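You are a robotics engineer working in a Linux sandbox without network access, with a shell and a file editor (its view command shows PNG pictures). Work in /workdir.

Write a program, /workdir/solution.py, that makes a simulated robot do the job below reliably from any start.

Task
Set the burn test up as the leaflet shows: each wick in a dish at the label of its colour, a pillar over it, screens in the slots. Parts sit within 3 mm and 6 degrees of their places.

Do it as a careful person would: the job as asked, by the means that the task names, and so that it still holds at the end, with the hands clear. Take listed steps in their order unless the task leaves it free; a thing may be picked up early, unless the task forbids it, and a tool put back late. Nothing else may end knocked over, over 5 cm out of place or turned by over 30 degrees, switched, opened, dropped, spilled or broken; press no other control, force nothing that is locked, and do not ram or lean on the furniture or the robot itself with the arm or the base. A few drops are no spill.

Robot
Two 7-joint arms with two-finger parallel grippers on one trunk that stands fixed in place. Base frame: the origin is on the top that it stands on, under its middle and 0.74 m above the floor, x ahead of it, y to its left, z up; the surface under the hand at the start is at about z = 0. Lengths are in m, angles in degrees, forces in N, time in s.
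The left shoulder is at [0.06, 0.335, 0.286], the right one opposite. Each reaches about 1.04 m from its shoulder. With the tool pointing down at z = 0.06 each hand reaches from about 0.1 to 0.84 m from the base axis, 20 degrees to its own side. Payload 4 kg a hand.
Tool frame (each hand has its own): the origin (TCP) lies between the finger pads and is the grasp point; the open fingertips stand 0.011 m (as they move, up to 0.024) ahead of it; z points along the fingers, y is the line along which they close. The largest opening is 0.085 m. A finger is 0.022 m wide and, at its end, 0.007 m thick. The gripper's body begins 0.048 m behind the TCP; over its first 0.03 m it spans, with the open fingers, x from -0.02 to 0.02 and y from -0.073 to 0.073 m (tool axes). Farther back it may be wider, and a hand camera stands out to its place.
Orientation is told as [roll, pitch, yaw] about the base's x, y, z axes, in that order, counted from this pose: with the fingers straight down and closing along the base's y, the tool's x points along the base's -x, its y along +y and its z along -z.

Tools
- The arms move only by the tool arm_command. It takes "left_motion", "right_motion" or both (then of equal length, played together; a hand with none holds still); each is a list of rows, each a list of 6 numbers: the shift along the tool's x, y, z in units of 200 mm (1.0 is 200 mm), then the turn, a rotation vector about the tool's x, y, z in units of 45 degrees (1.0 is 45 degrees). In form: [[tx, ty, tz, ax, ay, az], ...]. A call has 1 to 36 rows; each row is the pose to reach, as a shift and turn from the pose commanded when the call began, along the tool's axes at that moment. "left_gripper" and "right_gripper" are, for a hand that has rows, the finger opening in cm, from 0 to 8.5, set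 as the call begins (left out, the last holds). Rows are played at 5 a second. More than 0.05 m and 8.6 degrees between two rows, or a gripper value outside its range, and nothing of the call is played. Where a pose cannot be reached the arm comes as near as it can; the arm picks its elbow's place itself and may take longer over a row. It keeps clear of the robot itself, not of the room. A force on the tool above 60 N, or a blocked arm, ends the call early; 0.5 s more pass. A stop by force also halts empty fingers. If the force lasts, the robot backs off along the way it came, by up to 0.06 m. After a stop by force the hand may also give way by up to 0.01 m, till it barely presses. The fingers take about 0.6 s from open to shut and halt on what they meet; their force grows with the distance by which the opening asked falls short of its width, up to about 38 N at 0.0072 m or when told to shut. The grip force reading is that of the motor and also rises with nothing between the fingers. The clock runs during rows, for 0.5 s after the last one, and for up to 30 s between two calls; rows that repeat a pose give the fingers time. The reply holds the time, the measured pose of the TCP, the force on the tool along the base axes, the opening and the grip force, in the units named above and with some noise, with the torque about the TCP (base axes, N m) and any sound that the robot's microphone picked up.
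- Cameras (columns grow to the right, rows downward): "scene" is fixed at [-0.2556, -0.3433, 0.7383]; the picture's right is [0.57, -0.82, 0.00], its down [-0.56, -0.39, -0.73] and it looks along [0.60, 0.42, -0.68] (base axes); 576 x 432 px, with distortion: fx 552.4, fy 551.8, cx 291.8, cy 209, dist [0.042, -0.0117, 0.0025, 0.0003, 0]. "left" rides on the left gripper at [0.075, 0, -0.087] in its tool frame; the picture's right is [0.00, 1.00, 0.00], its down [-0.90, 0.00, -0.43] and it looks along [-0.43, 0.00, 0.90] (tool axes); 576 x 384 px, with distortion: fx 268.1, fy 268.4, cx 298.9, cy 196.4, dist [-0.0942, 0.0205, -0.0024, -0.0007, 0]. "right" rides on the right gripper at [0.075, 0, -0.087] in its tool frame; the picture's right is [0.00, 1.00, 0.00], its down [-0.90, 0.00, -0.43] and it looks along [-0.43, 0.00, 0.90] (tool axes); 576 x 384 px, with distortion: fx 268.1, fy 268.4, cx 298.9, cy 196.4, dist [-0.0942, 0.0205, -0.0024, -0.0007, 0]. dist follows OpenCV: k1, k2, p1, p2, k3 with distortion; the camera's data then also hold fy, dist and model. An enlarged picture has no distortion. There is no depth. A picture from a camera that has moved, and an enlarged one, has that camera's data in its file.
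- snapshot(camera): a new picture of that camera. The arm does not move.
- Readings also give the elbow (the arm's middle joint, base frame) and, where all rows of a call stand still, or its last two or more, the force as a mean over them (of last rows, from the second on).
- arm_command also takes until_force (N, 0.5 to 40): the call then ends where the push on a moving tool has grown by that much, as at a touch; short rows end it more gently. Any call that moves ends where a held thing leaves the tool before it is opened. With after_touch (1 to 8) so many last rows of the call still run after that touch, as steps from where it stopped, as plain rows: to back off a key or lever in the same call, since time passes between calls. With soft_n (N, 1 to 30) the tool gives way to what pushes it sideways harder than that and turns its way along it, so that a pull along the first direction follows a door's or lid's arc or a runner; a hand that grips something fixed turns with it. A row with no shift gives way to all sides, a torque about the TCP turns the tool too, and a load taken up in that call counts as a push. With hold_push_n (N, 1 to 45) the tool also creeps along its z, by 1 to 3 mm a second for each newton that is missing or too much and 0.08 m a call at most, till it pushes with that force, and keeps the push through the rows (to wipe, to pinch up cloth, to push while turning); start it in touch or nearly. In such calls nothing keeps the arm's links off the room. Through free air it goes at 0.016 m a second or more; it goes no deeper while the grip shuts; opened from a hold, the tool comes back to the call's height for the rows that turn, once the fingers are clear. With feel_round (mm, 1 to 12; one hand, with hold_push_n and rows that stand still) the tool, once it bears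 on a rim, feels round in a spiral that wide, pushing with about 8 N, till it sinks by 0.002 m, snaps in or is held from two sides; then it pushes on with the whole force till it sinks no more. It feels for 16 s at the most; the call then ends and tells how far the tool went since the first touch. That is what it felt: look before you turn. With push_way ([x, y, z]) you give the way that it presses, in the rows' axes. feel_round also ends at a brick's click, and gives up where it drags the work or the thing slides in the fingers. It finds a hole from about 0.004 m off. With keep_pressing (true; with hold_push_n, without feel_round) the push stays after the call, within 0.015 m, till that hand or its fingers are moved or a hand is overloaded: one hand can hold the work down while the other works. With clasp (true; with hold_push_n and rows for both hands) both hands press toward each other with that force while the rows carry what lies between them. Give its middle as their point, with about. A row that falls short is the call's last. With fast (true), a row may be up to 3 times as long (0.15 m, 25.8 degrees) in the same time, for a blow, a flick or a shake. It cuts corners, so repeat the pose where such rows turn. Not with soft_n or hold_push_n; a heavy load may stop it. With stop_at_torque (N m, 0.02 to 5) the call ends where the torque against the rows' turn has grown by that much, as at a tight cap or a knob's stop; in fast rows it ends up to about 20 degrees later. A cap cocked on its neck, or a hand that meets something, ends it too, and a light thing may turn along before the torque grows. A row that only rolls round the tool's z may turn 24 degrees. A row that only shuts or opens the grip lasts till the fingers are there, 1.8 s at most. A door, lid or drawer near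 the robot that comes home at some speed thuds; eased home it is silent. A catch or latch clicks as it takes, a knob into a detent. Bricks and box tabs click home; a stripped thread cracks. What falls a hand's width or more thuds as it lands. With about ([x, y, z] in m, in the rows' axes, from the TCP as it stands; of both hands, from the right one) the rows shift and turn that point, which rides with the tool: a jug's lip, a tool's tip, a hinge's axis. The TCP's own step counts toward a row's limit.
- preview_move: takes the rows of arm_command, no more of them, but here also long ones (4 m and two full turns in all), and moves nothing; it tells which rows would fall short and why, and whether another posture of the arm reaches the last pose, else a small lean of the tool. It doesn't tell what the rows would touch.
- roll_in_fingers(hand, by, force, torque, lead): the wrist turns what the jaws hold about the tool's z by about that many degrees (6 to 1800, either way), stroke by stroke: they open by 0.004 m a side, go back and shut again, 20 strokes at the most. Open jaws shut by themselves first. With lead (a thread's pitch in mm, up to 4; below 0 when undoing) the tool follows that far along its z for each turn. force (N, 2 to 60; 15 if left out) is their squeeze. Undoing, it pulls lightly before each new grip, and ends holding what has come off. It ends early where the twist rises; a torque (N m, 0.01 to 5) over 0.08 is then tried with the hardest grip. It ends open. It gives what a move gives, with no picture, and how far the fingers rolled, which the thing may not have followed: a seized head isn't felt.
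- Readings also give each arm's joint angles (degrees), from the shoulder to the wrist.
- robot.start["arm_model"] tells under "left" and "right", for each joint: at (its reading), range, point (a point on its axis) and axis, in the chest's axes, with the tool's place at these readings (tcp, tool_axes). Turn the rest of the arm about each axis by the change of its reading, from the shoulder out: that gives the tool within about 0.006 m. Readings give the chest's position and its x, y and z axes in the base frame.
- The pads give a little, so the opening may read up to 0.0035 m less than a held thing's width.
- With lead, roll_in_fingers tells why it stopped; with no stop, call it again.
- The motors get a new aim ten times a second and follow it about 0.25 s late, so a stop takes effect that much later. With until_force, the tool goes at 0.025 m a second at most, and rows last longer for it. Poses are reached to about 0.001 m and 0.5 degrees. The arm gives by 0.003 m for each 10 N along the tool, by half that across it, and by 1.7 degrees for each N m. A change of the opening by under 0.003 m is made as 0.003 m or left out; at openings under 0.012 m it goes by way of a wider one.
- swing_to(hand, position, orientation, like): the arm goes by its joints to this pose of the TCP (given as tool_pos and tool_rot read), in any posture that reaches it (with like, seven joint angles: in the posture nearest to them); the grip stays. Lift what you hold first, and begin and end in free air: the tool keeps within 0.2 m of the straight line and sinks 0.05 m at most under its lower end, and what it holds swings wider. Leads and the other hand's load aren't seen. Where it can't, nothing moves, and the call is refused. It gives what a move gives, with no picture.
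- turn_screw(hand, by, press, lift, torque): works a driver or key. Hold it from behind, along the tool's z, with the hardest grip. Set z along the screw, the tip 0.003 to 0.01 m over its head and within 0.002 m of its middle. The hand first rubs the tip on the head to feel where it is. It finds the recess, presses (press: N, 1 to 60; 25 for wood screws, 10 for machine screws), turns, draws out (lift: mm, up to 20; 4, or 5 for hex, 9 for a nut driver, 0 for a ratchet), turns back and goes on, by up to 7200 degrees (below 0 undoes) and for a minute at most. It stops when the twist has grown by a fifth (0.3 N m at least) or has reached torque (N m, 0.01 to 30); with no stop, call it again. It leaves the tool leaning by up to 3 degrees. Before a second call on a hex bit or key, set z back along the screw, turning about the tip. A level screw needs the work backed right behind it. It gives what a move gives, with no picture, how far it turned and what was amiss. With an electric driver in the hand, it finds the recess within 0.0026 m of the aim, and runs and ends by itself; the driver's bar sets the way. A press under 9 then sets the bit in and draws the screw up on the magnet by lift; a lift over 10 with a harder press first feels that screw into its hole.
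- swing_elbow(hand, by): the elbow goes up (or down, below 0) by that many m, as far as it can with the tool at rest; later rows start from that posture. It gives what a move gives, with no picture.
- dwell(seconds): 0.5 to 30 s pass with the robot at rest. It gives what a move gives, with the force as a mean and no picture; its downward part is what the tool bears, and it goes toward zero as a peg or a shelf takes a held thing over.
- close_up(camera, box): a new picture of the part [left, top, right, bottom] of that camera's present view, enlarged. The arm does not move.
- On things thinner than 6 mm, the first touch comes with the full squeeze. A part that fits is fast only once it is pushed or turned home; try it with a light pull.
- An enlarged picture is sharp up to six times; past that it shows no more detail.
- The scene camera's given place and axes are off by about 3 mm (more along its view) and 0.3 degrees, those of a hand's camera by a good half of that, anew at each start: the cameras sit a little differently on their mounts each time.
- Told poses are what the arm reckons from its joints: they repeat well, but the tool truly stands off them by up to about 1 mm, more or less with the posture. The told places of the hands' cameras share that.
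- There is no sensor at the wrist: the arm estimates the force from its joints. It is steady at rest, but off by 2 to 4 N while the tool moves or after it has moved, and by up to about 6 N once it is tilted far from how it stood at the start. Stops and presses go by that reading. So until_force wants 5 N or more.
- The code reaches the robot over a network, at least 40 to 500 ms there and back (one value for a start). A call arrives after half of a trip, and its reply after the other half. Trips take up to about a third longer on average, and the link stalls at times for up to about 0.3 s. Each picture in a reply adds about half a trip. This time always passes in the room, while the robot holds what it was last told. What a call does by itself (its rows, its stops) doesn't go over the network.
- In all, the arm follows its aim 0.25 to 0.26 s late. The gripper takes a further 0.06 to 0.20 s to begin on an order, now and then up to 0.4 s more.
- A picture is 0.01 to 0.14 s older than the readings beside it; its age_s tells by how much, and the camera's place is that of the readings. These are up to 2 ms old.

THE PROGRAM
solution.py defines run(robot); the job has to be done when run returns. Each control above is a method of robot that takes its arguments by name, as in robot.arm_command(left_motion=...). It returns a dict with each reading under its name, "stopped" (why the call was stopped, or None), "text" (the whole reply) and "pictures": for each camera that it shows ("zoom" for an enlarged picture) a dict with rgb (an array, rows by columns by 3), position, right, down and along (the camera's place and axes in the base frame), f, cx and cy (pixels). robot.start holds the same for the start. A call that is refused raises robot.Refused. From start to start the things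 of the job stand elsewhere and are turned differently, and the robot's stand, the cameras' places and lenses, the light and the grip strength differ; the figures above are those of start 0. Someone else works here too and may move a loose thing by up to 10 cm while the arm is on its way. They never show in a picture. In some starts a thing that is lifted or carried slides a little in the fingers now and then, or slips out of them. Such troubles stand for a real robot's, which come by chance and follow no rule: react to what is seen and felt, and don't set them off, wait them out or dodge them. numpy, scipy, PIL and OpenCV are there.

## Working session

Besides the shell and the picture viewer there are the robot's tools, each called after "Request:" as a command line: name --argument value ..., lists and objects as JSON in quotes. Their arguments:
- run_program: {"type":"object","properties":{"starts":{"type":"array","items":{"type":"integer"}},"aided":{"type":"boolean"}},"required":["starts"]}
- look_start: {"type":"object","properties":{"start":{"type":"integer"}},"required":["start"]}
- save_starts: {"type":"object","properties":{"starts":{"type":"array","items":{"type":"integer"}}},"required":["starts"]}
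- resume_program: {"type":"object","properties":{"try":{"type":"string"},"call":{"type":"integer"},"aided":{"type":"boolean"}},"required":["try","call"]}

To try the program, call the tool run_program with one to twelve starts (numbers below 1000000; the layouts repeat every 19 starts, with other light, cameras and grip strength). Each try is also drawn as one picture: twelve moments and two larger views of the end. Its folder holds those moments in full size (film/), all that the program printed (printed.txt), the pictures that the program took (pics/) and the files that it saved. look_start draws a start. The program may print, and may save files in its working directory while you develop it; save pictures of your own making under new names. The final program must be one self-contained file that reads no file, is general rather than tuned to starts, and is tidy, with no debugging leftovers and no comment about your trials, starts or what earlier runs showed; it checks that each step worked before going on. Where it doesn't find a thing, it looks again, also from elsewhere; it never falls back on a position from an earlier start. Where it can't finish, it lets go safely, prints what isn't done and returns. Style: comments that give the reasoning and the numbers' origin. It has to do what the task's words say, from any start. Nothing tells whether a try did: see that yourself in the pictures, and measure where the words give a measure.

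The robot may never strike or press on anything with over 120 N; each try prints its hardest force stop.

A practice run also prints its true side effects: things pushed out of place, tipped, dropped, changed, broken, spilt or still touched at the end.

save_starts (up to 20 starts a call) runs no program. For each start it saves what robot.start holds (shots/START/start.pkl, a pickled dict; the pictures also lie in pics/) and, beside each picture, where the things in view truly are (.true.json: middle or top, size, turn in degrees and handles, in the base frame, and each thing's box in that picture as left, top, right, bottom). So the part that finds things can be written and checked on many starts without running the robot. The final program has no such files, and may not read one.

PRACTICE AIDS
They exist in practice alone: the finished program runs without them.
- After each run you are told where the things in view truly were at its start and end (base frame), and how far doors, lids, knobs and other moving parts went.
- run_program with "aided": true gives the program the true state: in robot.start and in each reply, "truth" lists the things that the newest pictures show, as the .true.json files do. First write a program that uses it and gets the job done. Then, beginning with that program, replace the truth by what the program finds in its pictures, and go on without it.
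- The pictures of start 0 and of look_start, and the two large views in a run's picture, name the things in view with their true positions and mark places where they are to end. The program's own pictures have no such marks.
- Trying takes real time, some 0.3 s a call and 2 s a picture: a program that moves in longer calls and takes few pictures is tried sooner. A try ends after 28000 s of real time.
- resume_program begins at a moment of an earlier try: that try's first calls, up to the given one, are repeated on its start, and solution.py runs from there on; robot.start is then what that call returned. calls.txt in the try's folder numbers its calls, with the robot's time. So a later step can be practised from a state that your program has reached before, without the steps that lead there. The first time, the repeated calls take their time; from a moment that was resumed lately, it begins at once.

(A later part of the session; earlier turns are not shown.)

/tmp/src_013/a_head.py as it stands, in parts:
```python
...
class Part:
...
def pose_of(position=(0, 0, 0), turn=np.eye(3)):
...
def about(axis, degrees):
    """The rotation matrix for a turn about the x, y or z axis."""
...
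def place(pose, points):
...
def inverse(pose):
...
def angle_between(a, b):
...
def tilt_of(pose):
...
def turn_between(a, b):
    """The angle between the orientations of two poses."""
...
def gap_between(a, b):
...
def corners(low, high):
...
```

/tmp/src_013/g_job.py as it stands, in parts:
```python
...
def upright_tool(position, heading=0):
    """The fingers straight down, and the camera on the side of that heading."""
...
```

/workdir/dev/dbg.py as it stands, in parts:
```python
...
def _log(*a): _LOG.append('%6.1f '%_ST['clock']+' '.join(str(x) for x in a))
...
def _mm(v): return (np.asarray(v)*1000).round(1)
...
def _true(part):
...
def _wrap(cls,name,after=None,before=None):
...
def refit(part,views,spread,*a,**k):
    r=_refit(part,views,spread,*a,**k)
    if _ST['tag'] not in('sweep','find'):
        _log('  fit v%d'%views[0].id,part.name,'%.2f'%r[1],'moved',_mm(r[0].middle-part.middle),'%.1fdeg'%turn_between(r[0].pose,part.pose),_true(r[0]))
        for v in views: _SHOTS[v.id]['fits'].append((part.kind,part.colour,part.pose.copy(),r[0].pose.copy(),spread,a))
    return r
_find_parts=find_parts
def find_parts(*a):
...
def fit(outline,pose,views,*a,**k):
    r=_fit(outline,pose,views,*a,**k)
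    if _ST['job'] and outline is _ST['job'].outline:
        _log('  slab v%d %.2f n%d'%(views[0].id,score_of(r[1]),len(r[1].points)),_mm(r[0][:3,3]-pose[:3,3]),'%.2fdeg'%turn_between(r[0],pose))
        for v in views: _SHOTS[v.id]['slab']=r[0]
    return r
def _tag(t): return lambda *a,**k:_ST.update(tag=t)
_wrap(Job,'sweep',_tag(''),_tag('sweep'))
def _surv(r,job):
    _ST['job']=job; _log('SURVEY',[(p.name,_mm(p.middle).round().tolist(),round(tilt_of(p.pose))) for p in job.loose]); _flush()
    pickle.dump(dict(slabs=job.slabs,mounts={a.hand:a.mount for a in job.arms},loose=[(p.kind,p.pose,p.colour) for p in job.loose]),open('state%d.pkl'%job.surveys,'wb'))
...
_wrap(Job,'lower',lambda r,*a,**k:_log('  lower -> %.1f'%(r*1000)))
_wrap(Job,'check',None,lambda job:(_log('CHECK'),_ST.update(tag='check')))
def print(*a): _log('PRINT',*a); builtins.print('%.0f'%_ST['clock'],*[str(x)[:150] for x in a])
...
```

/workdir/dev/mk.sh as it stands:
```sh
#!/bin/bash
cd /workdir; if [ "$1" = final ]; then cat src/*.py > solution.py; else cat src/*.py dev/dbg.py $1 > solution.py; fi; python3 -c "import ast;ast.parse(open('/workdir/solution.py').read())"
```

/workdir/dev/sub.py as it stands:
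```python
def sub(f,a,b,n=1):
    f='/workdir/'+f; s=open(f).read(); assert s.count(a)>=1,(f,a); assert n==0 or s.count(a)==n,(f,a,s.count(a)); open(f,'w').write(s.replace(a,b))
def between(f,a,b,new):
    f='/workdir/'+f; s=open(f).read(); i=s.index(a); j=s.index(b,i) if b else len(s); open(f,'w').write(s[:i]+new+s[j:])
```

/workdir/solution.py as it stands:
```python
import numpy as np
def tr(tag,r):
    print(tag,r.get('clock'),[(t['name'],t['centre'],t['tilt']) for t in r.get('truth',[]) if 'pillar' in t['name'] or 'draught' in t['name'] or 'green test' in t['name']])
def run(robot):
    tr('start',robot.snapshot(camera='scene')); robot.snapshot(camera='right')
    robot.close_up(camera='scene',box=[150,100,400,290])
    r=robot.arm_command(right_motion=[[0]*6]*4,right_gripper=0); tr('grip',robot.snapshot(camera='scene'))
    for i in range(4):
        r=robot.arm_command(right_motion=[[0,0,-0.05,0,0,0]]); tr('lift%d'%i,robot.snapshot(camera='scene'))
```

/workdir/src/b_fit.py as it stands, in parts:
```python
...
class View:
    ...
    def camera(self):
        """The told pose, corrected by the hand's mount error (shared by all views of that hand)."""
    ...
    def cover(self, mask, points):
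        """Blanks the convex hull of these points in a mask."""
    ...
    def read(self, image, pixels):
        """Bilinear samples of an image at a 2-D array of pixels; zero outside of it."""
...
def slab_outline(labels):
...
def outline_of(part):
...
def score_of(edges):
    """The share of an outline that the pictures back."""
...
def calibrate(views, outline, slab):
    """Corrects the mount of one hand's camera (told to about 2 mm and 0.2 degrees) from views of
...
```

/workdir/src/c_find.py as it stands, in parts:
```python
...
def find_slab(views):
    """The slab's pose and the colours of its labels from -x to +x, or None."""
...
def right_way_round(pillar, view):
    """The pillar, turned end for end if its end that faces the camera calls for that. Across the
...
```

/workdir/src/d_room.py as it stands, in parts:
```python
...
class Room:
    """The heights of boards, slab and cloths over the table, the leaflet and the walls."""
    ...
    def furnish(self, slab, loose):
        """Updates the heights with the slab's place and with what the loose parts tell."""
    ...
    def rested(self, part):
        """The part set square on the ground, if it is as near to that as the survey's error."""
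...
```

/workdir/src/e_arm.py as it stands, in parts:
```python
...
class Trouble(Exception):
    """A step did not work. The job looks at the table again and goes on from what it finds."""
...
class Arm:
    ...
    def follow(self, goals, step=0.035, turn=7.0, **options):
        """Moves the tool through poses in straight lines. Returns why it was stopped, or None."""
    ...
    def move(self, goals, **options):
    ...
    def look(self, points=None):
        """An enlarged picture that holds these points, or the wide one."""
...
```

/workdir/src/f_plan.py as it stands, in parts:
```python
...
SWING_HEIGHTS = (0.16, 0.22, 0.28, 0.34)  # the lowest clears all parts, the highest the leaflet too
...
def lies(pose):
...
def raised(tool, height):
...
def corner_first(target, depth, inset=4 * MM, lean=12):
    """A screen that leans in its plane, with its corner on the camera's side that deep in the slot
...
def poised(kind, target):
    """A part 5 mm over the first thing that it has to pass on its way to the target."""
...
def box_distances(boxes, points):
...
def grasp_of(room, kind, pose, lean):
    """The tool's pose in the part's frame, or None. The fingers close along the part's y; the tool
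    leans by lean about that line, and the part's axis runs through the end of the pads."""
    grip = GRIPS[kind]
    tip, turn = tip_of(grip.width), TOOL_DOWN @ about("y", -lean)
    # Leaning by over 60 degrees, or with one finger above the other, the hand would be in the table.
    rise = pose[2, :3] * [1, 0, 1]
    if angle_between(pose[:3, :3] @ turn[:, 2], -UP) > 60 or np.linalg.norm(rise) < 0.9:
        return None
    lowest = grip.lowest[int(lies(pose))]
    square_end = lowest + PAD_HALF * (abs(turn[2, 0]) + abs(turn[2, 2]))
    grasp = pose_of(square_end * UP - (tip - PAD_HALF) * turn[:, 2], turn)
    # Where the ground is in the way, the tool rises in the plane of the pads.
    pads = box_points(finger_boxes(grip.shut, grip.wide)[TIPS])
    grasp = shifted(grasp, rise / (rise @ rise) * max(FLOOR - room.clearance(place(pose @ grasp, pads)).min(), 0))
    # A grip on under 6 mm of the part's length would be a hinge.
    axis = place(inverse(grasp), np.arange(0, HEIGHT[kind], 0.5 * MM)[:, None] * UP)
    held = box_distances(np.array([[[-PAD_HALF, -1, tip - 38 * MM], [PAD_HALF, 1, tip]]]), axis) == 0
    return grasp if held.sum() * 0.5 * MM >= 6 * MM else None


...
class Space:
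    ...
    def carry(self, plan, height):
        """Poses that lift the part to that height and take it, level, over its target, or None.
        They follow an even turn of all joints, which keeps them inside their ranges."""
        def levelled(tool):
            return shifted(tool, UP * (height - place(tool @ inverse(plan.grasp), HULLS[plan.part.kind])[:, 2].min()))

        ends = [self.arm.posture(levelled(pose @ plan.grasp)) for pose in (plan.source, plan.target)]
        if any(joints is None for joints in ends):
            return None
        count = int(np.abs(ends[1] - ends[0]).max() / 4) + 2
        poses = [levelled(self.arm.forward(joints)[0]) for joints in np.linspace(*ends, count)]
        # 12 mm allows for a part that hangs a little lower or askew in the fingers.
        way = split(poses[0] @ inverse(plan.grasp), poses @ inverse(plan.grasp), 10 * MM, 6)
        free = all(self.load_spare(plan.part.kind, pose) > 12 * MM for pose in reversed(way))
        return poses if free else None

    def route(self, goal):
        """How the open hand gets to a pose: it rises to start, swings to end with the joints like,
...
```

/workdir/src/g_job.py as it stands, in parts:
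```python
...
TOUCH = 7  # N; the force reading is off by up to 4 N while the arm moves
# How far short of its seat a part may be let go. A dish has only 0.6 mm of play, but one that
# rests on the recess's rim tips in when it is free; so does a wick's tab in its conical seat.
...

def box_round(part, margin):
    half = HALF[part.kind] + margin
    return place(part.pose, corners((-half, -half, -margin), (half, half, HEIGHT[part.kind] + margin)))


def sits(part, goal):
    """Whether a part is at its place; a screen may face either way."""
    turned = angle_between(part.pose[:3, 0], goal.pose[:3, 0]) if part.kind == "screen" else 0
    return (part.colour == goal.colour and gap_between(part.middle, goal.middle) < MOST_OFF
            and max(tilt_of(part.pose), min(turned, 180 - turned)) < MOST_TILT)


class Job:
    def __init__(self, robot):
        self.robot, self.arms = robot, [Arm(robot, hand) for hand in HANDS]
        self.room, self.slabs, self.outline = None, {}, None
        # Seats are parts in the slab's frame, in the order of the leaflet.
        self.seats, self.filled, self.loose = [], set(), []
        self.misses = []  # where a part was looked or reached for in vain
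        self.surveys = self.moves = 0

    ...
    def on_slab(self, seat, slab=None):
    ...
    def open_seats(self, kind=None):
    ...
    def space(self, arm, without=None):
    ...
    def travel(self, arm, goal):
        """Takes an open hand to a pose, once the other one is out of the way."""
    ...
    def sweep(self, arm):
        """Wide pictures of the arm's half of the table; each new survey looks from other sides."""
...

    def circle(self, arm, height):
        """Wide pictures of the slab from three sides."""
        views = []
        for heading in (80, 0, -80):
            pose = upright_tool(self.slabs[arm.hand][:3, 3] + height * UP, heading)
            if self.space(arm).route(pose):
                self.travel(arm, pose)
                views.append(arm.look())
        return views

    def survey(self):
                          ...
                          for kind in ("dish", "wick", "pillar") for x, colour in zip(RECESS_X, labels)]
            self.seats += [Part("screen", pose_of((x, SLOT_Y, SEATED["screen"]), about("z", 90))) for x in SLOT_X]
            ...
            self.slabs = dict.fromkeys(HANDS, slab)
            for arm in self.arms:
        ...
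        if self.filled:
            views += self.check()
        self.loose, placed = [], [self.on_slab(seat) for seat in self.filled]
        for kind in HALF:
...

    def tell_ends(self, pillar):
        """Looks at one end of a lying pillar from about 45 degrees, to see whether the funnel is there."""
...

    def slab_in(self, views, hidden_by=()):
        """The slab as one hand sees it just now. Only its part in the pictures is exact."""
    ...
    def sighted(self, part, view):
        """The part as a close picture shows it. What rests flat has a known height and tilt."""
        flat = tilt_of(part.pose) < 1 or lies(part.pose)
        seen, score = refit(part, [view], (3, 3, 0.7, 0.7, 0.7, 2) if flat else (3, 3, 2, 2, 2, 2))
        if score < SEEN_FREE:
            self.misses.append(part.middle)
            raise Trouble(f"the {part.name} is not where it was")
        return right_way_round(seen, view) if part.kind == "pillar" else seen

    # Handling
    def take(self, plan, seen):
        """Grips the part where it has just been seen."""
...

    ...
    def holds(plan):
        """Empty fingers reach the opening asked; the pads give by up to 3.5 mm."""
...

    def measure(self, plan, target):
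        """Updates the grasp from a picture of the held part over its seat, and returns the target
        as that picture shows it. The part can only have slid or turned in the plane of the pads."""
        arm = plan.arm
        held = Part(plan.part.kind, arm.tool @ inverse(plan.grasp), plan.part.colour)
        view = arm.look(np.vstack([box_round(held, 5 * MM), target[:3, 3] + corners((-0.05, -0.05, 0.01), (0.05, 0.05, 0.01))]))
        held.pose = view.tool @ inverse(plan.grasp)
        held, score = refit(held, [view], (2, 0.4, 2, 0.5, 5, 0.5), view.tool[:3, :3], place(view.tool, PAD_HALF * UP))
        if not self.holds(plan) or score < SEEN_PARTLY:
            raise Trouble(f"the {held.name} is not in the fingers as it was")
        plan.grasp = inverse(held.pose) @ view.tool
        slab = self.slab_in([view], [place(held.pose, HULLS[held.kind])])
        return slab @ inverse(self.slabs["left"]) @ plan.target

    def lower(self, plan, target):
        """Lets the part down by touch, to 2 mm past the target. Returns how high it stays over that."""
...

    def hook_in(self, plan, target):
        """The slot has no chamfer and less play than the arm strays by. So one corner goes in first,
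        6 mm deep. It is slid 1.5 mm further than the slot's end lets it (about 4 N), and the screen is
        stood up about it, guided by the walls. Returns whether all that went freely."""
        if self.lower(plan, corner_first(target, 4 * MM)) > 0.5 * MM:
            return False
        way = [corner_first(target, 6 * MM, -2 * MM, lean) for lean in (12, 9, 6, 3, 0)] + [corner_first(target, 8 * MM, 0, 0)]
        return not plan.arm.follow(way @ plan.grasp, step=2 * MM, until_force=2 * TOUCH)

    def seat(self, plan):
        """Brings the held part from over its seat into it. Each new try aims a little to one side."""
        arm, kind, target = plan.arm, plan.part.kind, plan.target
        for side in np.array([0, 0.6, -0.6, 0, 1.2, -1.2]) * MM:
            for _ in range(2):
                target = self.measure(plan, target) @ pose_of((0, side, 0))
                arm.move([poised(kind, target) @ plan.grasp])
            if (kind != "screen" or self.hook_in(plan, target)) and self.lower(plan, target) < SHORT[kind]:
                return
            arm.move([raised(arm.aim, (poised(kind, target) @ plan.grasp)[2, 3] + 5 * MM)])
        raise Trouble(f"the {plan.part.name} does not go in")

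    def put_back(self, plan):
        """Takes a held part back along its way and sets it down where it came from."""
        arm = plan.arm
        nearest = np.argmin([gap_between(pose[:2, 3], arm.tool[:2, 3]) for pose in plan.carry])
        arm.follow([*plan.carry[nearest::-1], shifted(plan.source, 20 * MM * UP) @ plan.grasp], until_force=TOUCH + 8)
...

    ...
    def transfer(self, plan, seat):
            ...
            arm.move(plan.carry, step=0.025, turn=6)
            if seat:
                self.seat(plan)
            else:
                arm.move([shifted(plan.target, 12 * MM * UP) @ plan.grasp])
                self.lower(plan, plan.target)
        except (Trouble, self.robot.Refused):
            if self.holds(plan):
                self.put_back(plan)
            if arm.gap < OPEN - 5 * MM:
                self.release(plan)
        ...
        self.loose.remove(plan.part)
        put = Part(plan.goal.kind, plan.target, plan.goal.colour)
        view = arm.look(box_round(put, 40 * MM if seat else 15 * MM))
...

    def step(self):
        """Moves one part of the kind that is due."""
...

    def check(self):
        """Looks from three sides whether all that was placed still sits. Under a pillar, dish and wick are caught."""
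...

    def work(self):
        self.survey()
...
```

```bash
cd /workdir; cp -r src /tmp/src_015; python3 - <<'E'
exec(open('dev/sub.py').read())
f='src/g_job.py'
between(f,'# How far short of its seat','def box_round','''# How far short of its seat a part may be let go. A dish has only 0.6 mm of play, but one that rests
# on the recess's rim, 9 mm up, tips in when it is free. A wick that misses its seat stays 3 mm up,
# a screen that misses its slot 15 mm.
SHORT = {"dish": 10 * MM, "wick": 1.3 * MM, "pillar": 3.5 * MM, "screen": 10 * MM}
# Where the tries to seat a part aim: picture and arm together are off by up to about 1.5 mm.
AIMS = np.array([(0, 0, 0), (0.5, 0.6, 0), (-0.5, -0.6, 0), (-1, 0.6, 0), (1, -0.6, 0), (0, 1.3, 0), (0, -1.3, 0)]) * MM
# The task allows 3 mm and 6 degrees. A part that has missed its seat leans by 6 degrees or more.
MOST_OFF, MOST_TILT = 3 * MM, 5
MOST_TROUBLES, MOST_MOVES = 8, 24


''')
between(f,'def sits(part, goal):','class Job:','''def sits(part, goal):
    """Whether a part is at its place; a screen may face either way."""
    off = part.middle - goal.middle
    turned = angle_between(part.pose[:3, 0], goal.pose[:3, 0]) if part.kind == "screen" else 0
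    return (part.name == goal.name and max(np.hypot(*off[:2]), abs(off[2])) < MOST_OFF
            and max(tilt_of(part.pose), min(turned, 180 - turned)) < MOST_TILT)


''')
between(f,'    def circle(self','    def tell_ends','''    def circle(self, arm, point):
        """Takes the hand to three sides of a point, above all parts. Yields a wide picture from each."""
        for heading in (80, 0, -80):
            pose = upright_tool((*point[:2], SWING_HEIGHTS[0]), heading)
            if self.space(arm).route(pose):
                self.travel(arm, pose)
                yield arm.look()

    def survey(self):
        """Finds the slab and the loose parts, and looks whether the others are still in their places."""
        views = [view for arm in sorted(self.arms, key=lambda arm: arm.parked) for view in self.sweep(arm)]
        self.surveys += 1
        self.locate_slab(views)
        self.gather(views)
        for seat in self.open_seats():
            for part in [part for part in self.loose if sits(part, self.on_slab(seat))]:
                self.loose.remove(part)
                self.filled.add(seat)
        if self.filled and not self.inspect(self.exposed()):
            self.gather(views)
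        for part in list(self.loose):
            if part.kind == "pillar" and lies(part.pose):
                self.tell_ends(part)

    def locate_slab(self, views):
        """Finds the slab, reads its labels, and calibrates each hand's camera on it."""
        found = find_slab(views)
        if not found:
            raise Trouble("the slab is not in sight")
        slab, labels = found
        if not self.seats:
            self.room, self.outline = Room(views, slab), slab_outline(labels)
            self.seats = [Part(kind, pose_of((x, RECESS_Y, SEATED[kind])), colour if kind == "wick" else "")
                          for kind in ("dish", "wick", "pillar") for x, colour in zip(RECESS_X, labels)]
            self.seats += [Part("screen", pose_of((x, SLOT_Y, SEATED["screen"]), about("z", 90))) for x in SLOT_X]
        ends = np.outer([-1, 1], [SLAB_HALF[0], 0, 0])
        if not self.slabs or gap_between(place(slab, ends), place(self.slabs["left"], ends)).max() > 4 * MM:
            self.slabs = dict.fromkeys(HANDS, slab)
            for arm in self.arms:
                own = [view for view in views if view.hand == arm.hand] + list(self.circle(arm, slab[:3, 3]))
                self.slabs[arm.hand] = calibrate(own, self.outline, slab)

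    def gather(self, views):
        """Finds a loose part for each open seat. What was once sought in vain at its spot comes last."""
        self.loose, placed = [], [self.on_slab(seat) for seat in self.filled]
        for kind in HALF:
            wanted = [seat.colour for seat in self.open_seats(kind)]
            found = find_parts(kind, views, self.room) if wanted else []
            for part in sorted(found, key=lambda part: sum(gap_between(miss, part.middle) < 20 * MM for miss in self.misses) // 2):
                known = any(other.kind == kind and gap_between(other.middle, part.middle) < 15 * MM for other in placed)
                if part.colour in wanted and not known:
                    wanted.remove(part.colour)
                    self.loose.append(part)
        self.room.furnish(self.slabs["left"], self.loose)
        self.loose = [self.room.rested(part) for part in self.loose]

''')
sub(f,'''        seen, score = refit(part, [view], (3, 3, 0.7, 0.7, 0.7, 2) if flat else (3, 3, 2, 2, 2, 2))
''','''        seen, score = refit(part, [view], (3, 3, 0.7, 0.7, 0.7, 2) if flat else (3, 3, 2, 2, 2, 2))
        if score < SEEN_FREE:
            seen, score = refit(seen, [view], (6, 6, 3, 3, 3, 5))
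''')
between(f,'    # Handling','    def take','''    def exposed(self):
        """The filled seats but for those whose dish or wick a pillar hides, and holds."""
        pillars = [part for part in self.loose + [self.on_slab(seat) for seat in self.filled] if part.kind == "pillar"]
        return [seat for seat in self.seats if seat in self.filled and not (seat.kind in ("dish", "wick") and any(
            gap_between(self.on_slab(seat).middle[:2], pillar.middle[:2]) < 10 * MM for pillar in pillars))]

    def close_look(self, arm, seat):
        """A picture of a seat's part, without what the parts on the camera's side of it hide."""
        view = arm.look(box_round(self.on_slab(seat), 8 * MM))
        eye = place(inverse(self.slabs["left"]), view.camera[:3, 3])
        for other in self.filled:
            if (other.pose[0, 3] - seat.pose[0, 3]) * (eye[0] - other.pose[0, 3]) > 0:
                view.cover(view.clear, box_round(self.on_slab(other), 2 * MM))
        return view

    def inspect(self, seats, first=None):
        """Looks at filled seats from several sides, as one picture hardly shows a lean toward the
        camera. A part that is askew becomes loose again. Returns whether none is missing."""
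        middle = np.mean([self.on_slab(seat).middle for seat in seats], axis=0)
        # An arm reaches best at about 0.4 m from its shoulder.
        for arm in sorted(self.arms, key=lambda arm: (arm is not first, abs(gap_between(arm.model_points[0], middle) - 0.4))):
            shots = [[wide] + [self.close_look(arm, seat) for seat in seats] for wide in self.circle(arm, middle)]
            if len(shots) >= 2:
                break
        else:
            raise Trouble("there is no free way to look at the slab")
        wides, *closes = zip(*shots)
        slab, all_there = self.slab_in(wides), True
        for seat, views in zip(seats, closes):
            goal = self.on_slab(seat, slab)
            pose, edges = fit(outline_of(goal), goal.pose, views, (2, 2, 2, 5, 5, 1), goal.pose[:3, 3])
            seen, there = Part(goal.kind, pose, goal.colour), score_of(edges) > SEEN_PARTLY
            if there and seat.kind == "pillar":
                seen = right_way_round(seen, views[0])
            if not (there and sits(seen, goal)):
                print(f"A {seat.name} is {'askew' if there else 'not at its place'}.")
                self.filled.remove(seat)
                self.loose += [seen] * there
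                all_there &= there
        return all_there

    # Handling
''')
between(f,'    def measure(self','    def lower(self','''    def measure(self, plan, target):
        """Updates the grasp from a picture of the held part over its seat, and returns the target
        as that picture shows it."""
        arm = plan.arm
        held = Part(plan.part.kind, arm.tool @ inverse(plan.grasp), plan.part.colour)
        view = arm.look(np.vstack([box_round(held, 5 * MM), target[:3, 3] + corners((-0.05, -0.05, 0.01), (0.05, 0.05, 0.01))]))
        held.pose = view.tool @ inverse(plan.grasp)
        held, score = in_fingers(held, view)
        if not self.holds(plan) or score < SEEN_PARTLY:
            raise Trouble(f"the {held.name} is not in the fingers as it was")
        plan.grasp = inverse(held.pose) @ view.tool
        slab = self.slab_in([view], [place(held.pose, HULLS[held.kind])])
        return slab @ inverse(self.slabs["left"]) @ plan.target

''')
between(f,'    def hook_in(self','    def put_back','''    def hook_in(self, plan, target):
        """The slot has no chamfer and less play than the arm strays by. So one corner goes in first,
        6 mm deep. It is slid 1.5 mm further than the slot's end lets it (about 4 N), and the screen is
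        stood up about it, guided by the walls. Returns whether all that went freely."""
        if self.lower(plan, corner_first(target, 4 * MM)) > 0.5 * MM:
            return False
        way = [corner_first(target, 6 * MM, -2 * MM, lean) for lean in (12, 9, 6, 3, 0)]
        # Let go in the middle of the slot, a screen tips across it by 3.6 degrees. Set against
        # one wall and leaning that way by one degree, it stays nearly upright.
        way.append(corner_first(target, 8 * MM, 0, 0) @ pose_of((0, 0.6 * MM, 0), about("x", -1)))
        return not plan.arm.follow(way @ plan.grasp, step=2 * MM, until_force=2 * TOUCH)

    def seat(self, plan):
        """Brings the held part from over its seat into it. Each new try aims a little to one side."""
        arm, kind, target = plan.arm, plan.part.kind, plan.target
        for aim in AIMS:
            for _ in range(2):
                target = self.measure(plan, target) @ pose_of(aim)
                arm.move([poised(kind, target) @ plan.grasp], until_force=2 * TOUCH)
            if (kind != "screen" or self.hook_in(plan, target)) and self.lower(plan, target) < SHORT[kind]:
                return
            arm.move([raised(arm.aim, (poised(kind, target) @ plan.grasp)[2, 3] + 5 * MM)])
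        raise Trouble(f"the {plan.part.name} does not go in")

''')
between(f,'''        put = Part(plan.goal.kind''','    def step(self','''        if seat:
            self.filled.add(seat)
            if not self.inspect([seat], arm):
                raise Trouble(f"the {seat.name} is lost")
        else:
            put = Part(plan.goal.kind, plan.target, plan.goal.colour)
            self.loose.append(self.room.rested(self.sighted(put, arm.look(box_round(put, 15 * MM)))))

''')
between(f,'    def check(self','    def work','')
sub(f,'self.check()','self.inspect(self.exposed())')
sub('src/f_plan.py','''    # A grip on under 6 mm of the part's length would be a hinge.
    axis = place(inverse(grasp), np.arange(0, HEIGHT[kind], 0.5 * MM)[:, None] * UP)
    held = box_distances(np.array([[[-PAD_HALF, -1, tip - 38 * MM], [PAD_HALF, 1, tip]]]), axis) == 0
    return grasp if held.sum() * 0.5 * MM >= 6 * MM else None''','''    # A grip on under 6 mm of the part's length would be a hinge, and fingertips that don't reach
    # 2.5 mm past a round stem's axis squeeze it out.
    axis = place(inverse(grasp), np.arange(0, HEIGHT[kind], 0.5 * MM)[:, None] * UP)
    held = axis[(np.abs(axis[:, 0]) < PAD_HALF) & (axis[:, 2] < tip) & (axis[:, 2] > tip - 38 * MM)]
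    return grasp if len(held) * 0.5 * MM >= 6 * MM and held[:, 2].min() < tip - 2.5 * MM else None''')
sub('src/f_plan.py','''        # 12 mm allows for a part that hangs a little lower or askew in the fingers.''','''        # 16 mm allows for a part that has slid down or turned a little in the fingers.''')
sub('src/f_plan.py','pose) > 12 * MM for pose','pose) > 16 * MM for pose')
f='dev/dbg.py'
sub(f,"_wrap(Job,'check',None,lambda job:(_log('CHECK'),_ST.update(tag='check')))","_wrap(Job,'inspect',lambda *a:_ST.update(tag=''),lambda job,seats,*a:(_log('INSPECT',[s.name for s in seats]),_ST.update(tag='check',seats=[job.on_slab(s) for s in seats])))")
sub(f,"""        for v in views: _SHOTS[v.id]['slab']=r[0]
""","""        for v in views: _SHOTS[v.id]['slab']=r[0]
    elif _ST['tag']=='check':
        g=_ST['seats'].pop(0); p=Part(g.kind,r[0],g.colour); q=Part(g.kind,pose,g.colour)
        _log('  fit v%d'%views[0].id,p.name,'%.2f'%score_of(r[1]),'moved',_mm(p.middle-q.middle),'%.1fdeg'%turn_between(p.pose,pose),_true(p),'CHECK n%d'%len(views))
        for v in views: _SHOTS[v.id]['fits'].append((p.kind,p.colour,pose.copy(),r[0].copy(),a[0],a[1:]))
""")
sub(f,"if _ST['tag'] not in('sweep','find'):","if _ST['tag'] not in('sweep','find') and not _ST.get('quiet'):")
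sub(f,"_find_parts=find_parts","""_in_fingers=in_fingers
def in_fingers(part,view):
    _ST['quiet']=1; r=_in_fingers(part,view); _ST['quiet']=0
    _log('  fit v%d'%view.id,part.name,'%.2f'%r[1],'moved',_mm(r[0].middle-part.middle),'%.1fdeg'%turn_between(r[0].pose,part.pose),_true(r[0]),'HELD')
    _SHOTS[view.id]['fits'].append((part.kind,part.colour,part.pose.copy(),r[0].pose.copy(),None,None)); return r
_find_parts=find_parts""")
E
cat dev/tplan.py; ls /tmp/state*.pkl | wc -l
```

```text
exec(open('dev/tv.py').read())
class FR: pass
def setup(s):
    r=FR(); r.start=pickle.load(open(f'shots/{s}/start.pkl','rb')); A={h:Arm(r,h) for h in HANDS}
    for h,p in (('left',(0.33,0.52,0.36)),('right',(0.36,-0.30,0.36))):
        a=A[h]; a.tool=pose_of(p,about('z',180)@TOOL_DOWN); a.joints=a.posture(a.tool); a.aim=a.tool
    d=survey(s); V,M=mkviews(d); st=pickle.load(open(f'/tmp/state{s}.pkl','rb')); S=st['slab']; parts=[Part(*p) for p in st['parts']]
    R=Room([v for v in V if v.tag=='wide'],S); R.furnish(S,parts); parts=[R.rested(p) for p in parts]
    return A,R,S,parts
def seats(S,kind):
    if kind=='screen': return [Part(kind,S@pose_of((x,SLOT_Y,SEATED[kind]),about('z',90))) for x in SLOT_X]
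    return [Part(kind,S@pose_of((x,RECESS_Y,SEATED[kind])),c if kind=='wick' else '') for x,c in zip(RECESS_X,LAB)]
if __name__=='__main__':
  for s in eval(sys.argv[1]):
    A,R,S,parts=setup(s); placed=[]; o=[]; t=time.time()
    def spaces(part): return [Space(R,A[h],A[g],[p for p in parts+placed if p is not part]) for h,g in (HANDS,HANDS[::-1])]
    for kind in HALF:
        free=seats(S,kind)
        while free:
            mine=[p for p in parts if p.kind==kind]
            pl=next_plan(spaces,mine,free)
            if pl and pl.goal not in free: parts.remove(pl.part); parts.append(pl.goal); o.append('STAGE %s %d c%.1f %s'%(pl.arm.hand,pl.lean,pl.cost,np.r_[pl.goal.middle,pl.goal.pose[:3,2]].round(2))); continue
            if pl is None: o.append('NONE %s %s'%(kind,[(p.middle.round(2).tolist(),round(tilt_of(p.pose))) for p in parts if p.kind==kind])); placed+=free; parts[:]=[p for p in parts if p.kind!=kind]; break
            parts.remove(pl.part); free.remove(pl.goal); placed.append(pl.goal)
            h=place(pl.carry[0]@inverse(pl.grasp),HULLS[kind])[:,2].min()
            if lies(pl.source): o.append(str(pl.arm.posture(pl.source@pl.grasp).round())+str(pl.arm.posture(pl.target@pl.grasp).round()))
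            if lies(pl.source) or pl.cost>2: o.append('%s%s%s %d c%.1f h%d'%(kind[0],'L' if lies(pl.source) else '',pl.arm.hand[0].upper().replace('L','<').replace('R','>'),pl.lean,pl.cost,round(h*1000)))
    print(s,' | '.join(o),'%.0fs'%(time.time()-t),flush=True)
19
```

```bash
cd /workdir; ls; cat dev/mk.sh; wc -l src/*.py dev/*.py; ls runs | tail -30
```

```text
dev
pics
runs
shots
solution.py
src
start0
view
#!/bin/bash
cd /workdir; if [ "$1" = final ]; then cat src/*.py > solution.py; else cat src/*.py dev/dbg.py $1 > solution.py; fi; python3 -c "import ast;ast.parse(open('/workdir/solution.py').read())"
   162 src/a_head.py
   290 src/b_fit.py
   232 src/c_find.py
   115 src/d_room.py
   161 src/e_arm.py
   298 src/f_plan.py
   366 src/g_job.py
    12 dev/a1.py
    25 dev/a2.py
     3 dev/a3.py
    85 dev/base.py
    93 dev/dbg.py
    27 dev/ex1.py
    70 dev/ex2.py
    56 dev/ex3.py
     8 dev/g0.py
    17 dev/g1.py
    13 dev/g2.py
    19 dev/hd.py
    39 dev/kin0.py
    45 dev/meas.py
     7 dev/mkstate.py
    13 dev/mont.py
    15 dev/p1.py
    17 dev/p2.py
    10 dev/p3.py
     7 dev/rep.py
     4 dev/sub.py
    22 dev/tfind.py
    28 dev/tplan.py
    20 dev/tslide.py
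    51 dev/tv.py
     9 dev/wh.py
  2339 total
008_start9
009_start10
009_start11
009_start12
009_start13
009_start14
009_start15
009_start16
009_start17
009_start18
010_start5
011_start5
012_start5
013_start0
013_start5
014_start0
014_start18
014_start5
014_start7
015_start19
015_start20
015_start21
015_start22
015_start23
015_start24
015_start25
015_start27
015_start28
015_start29
016_start28
```

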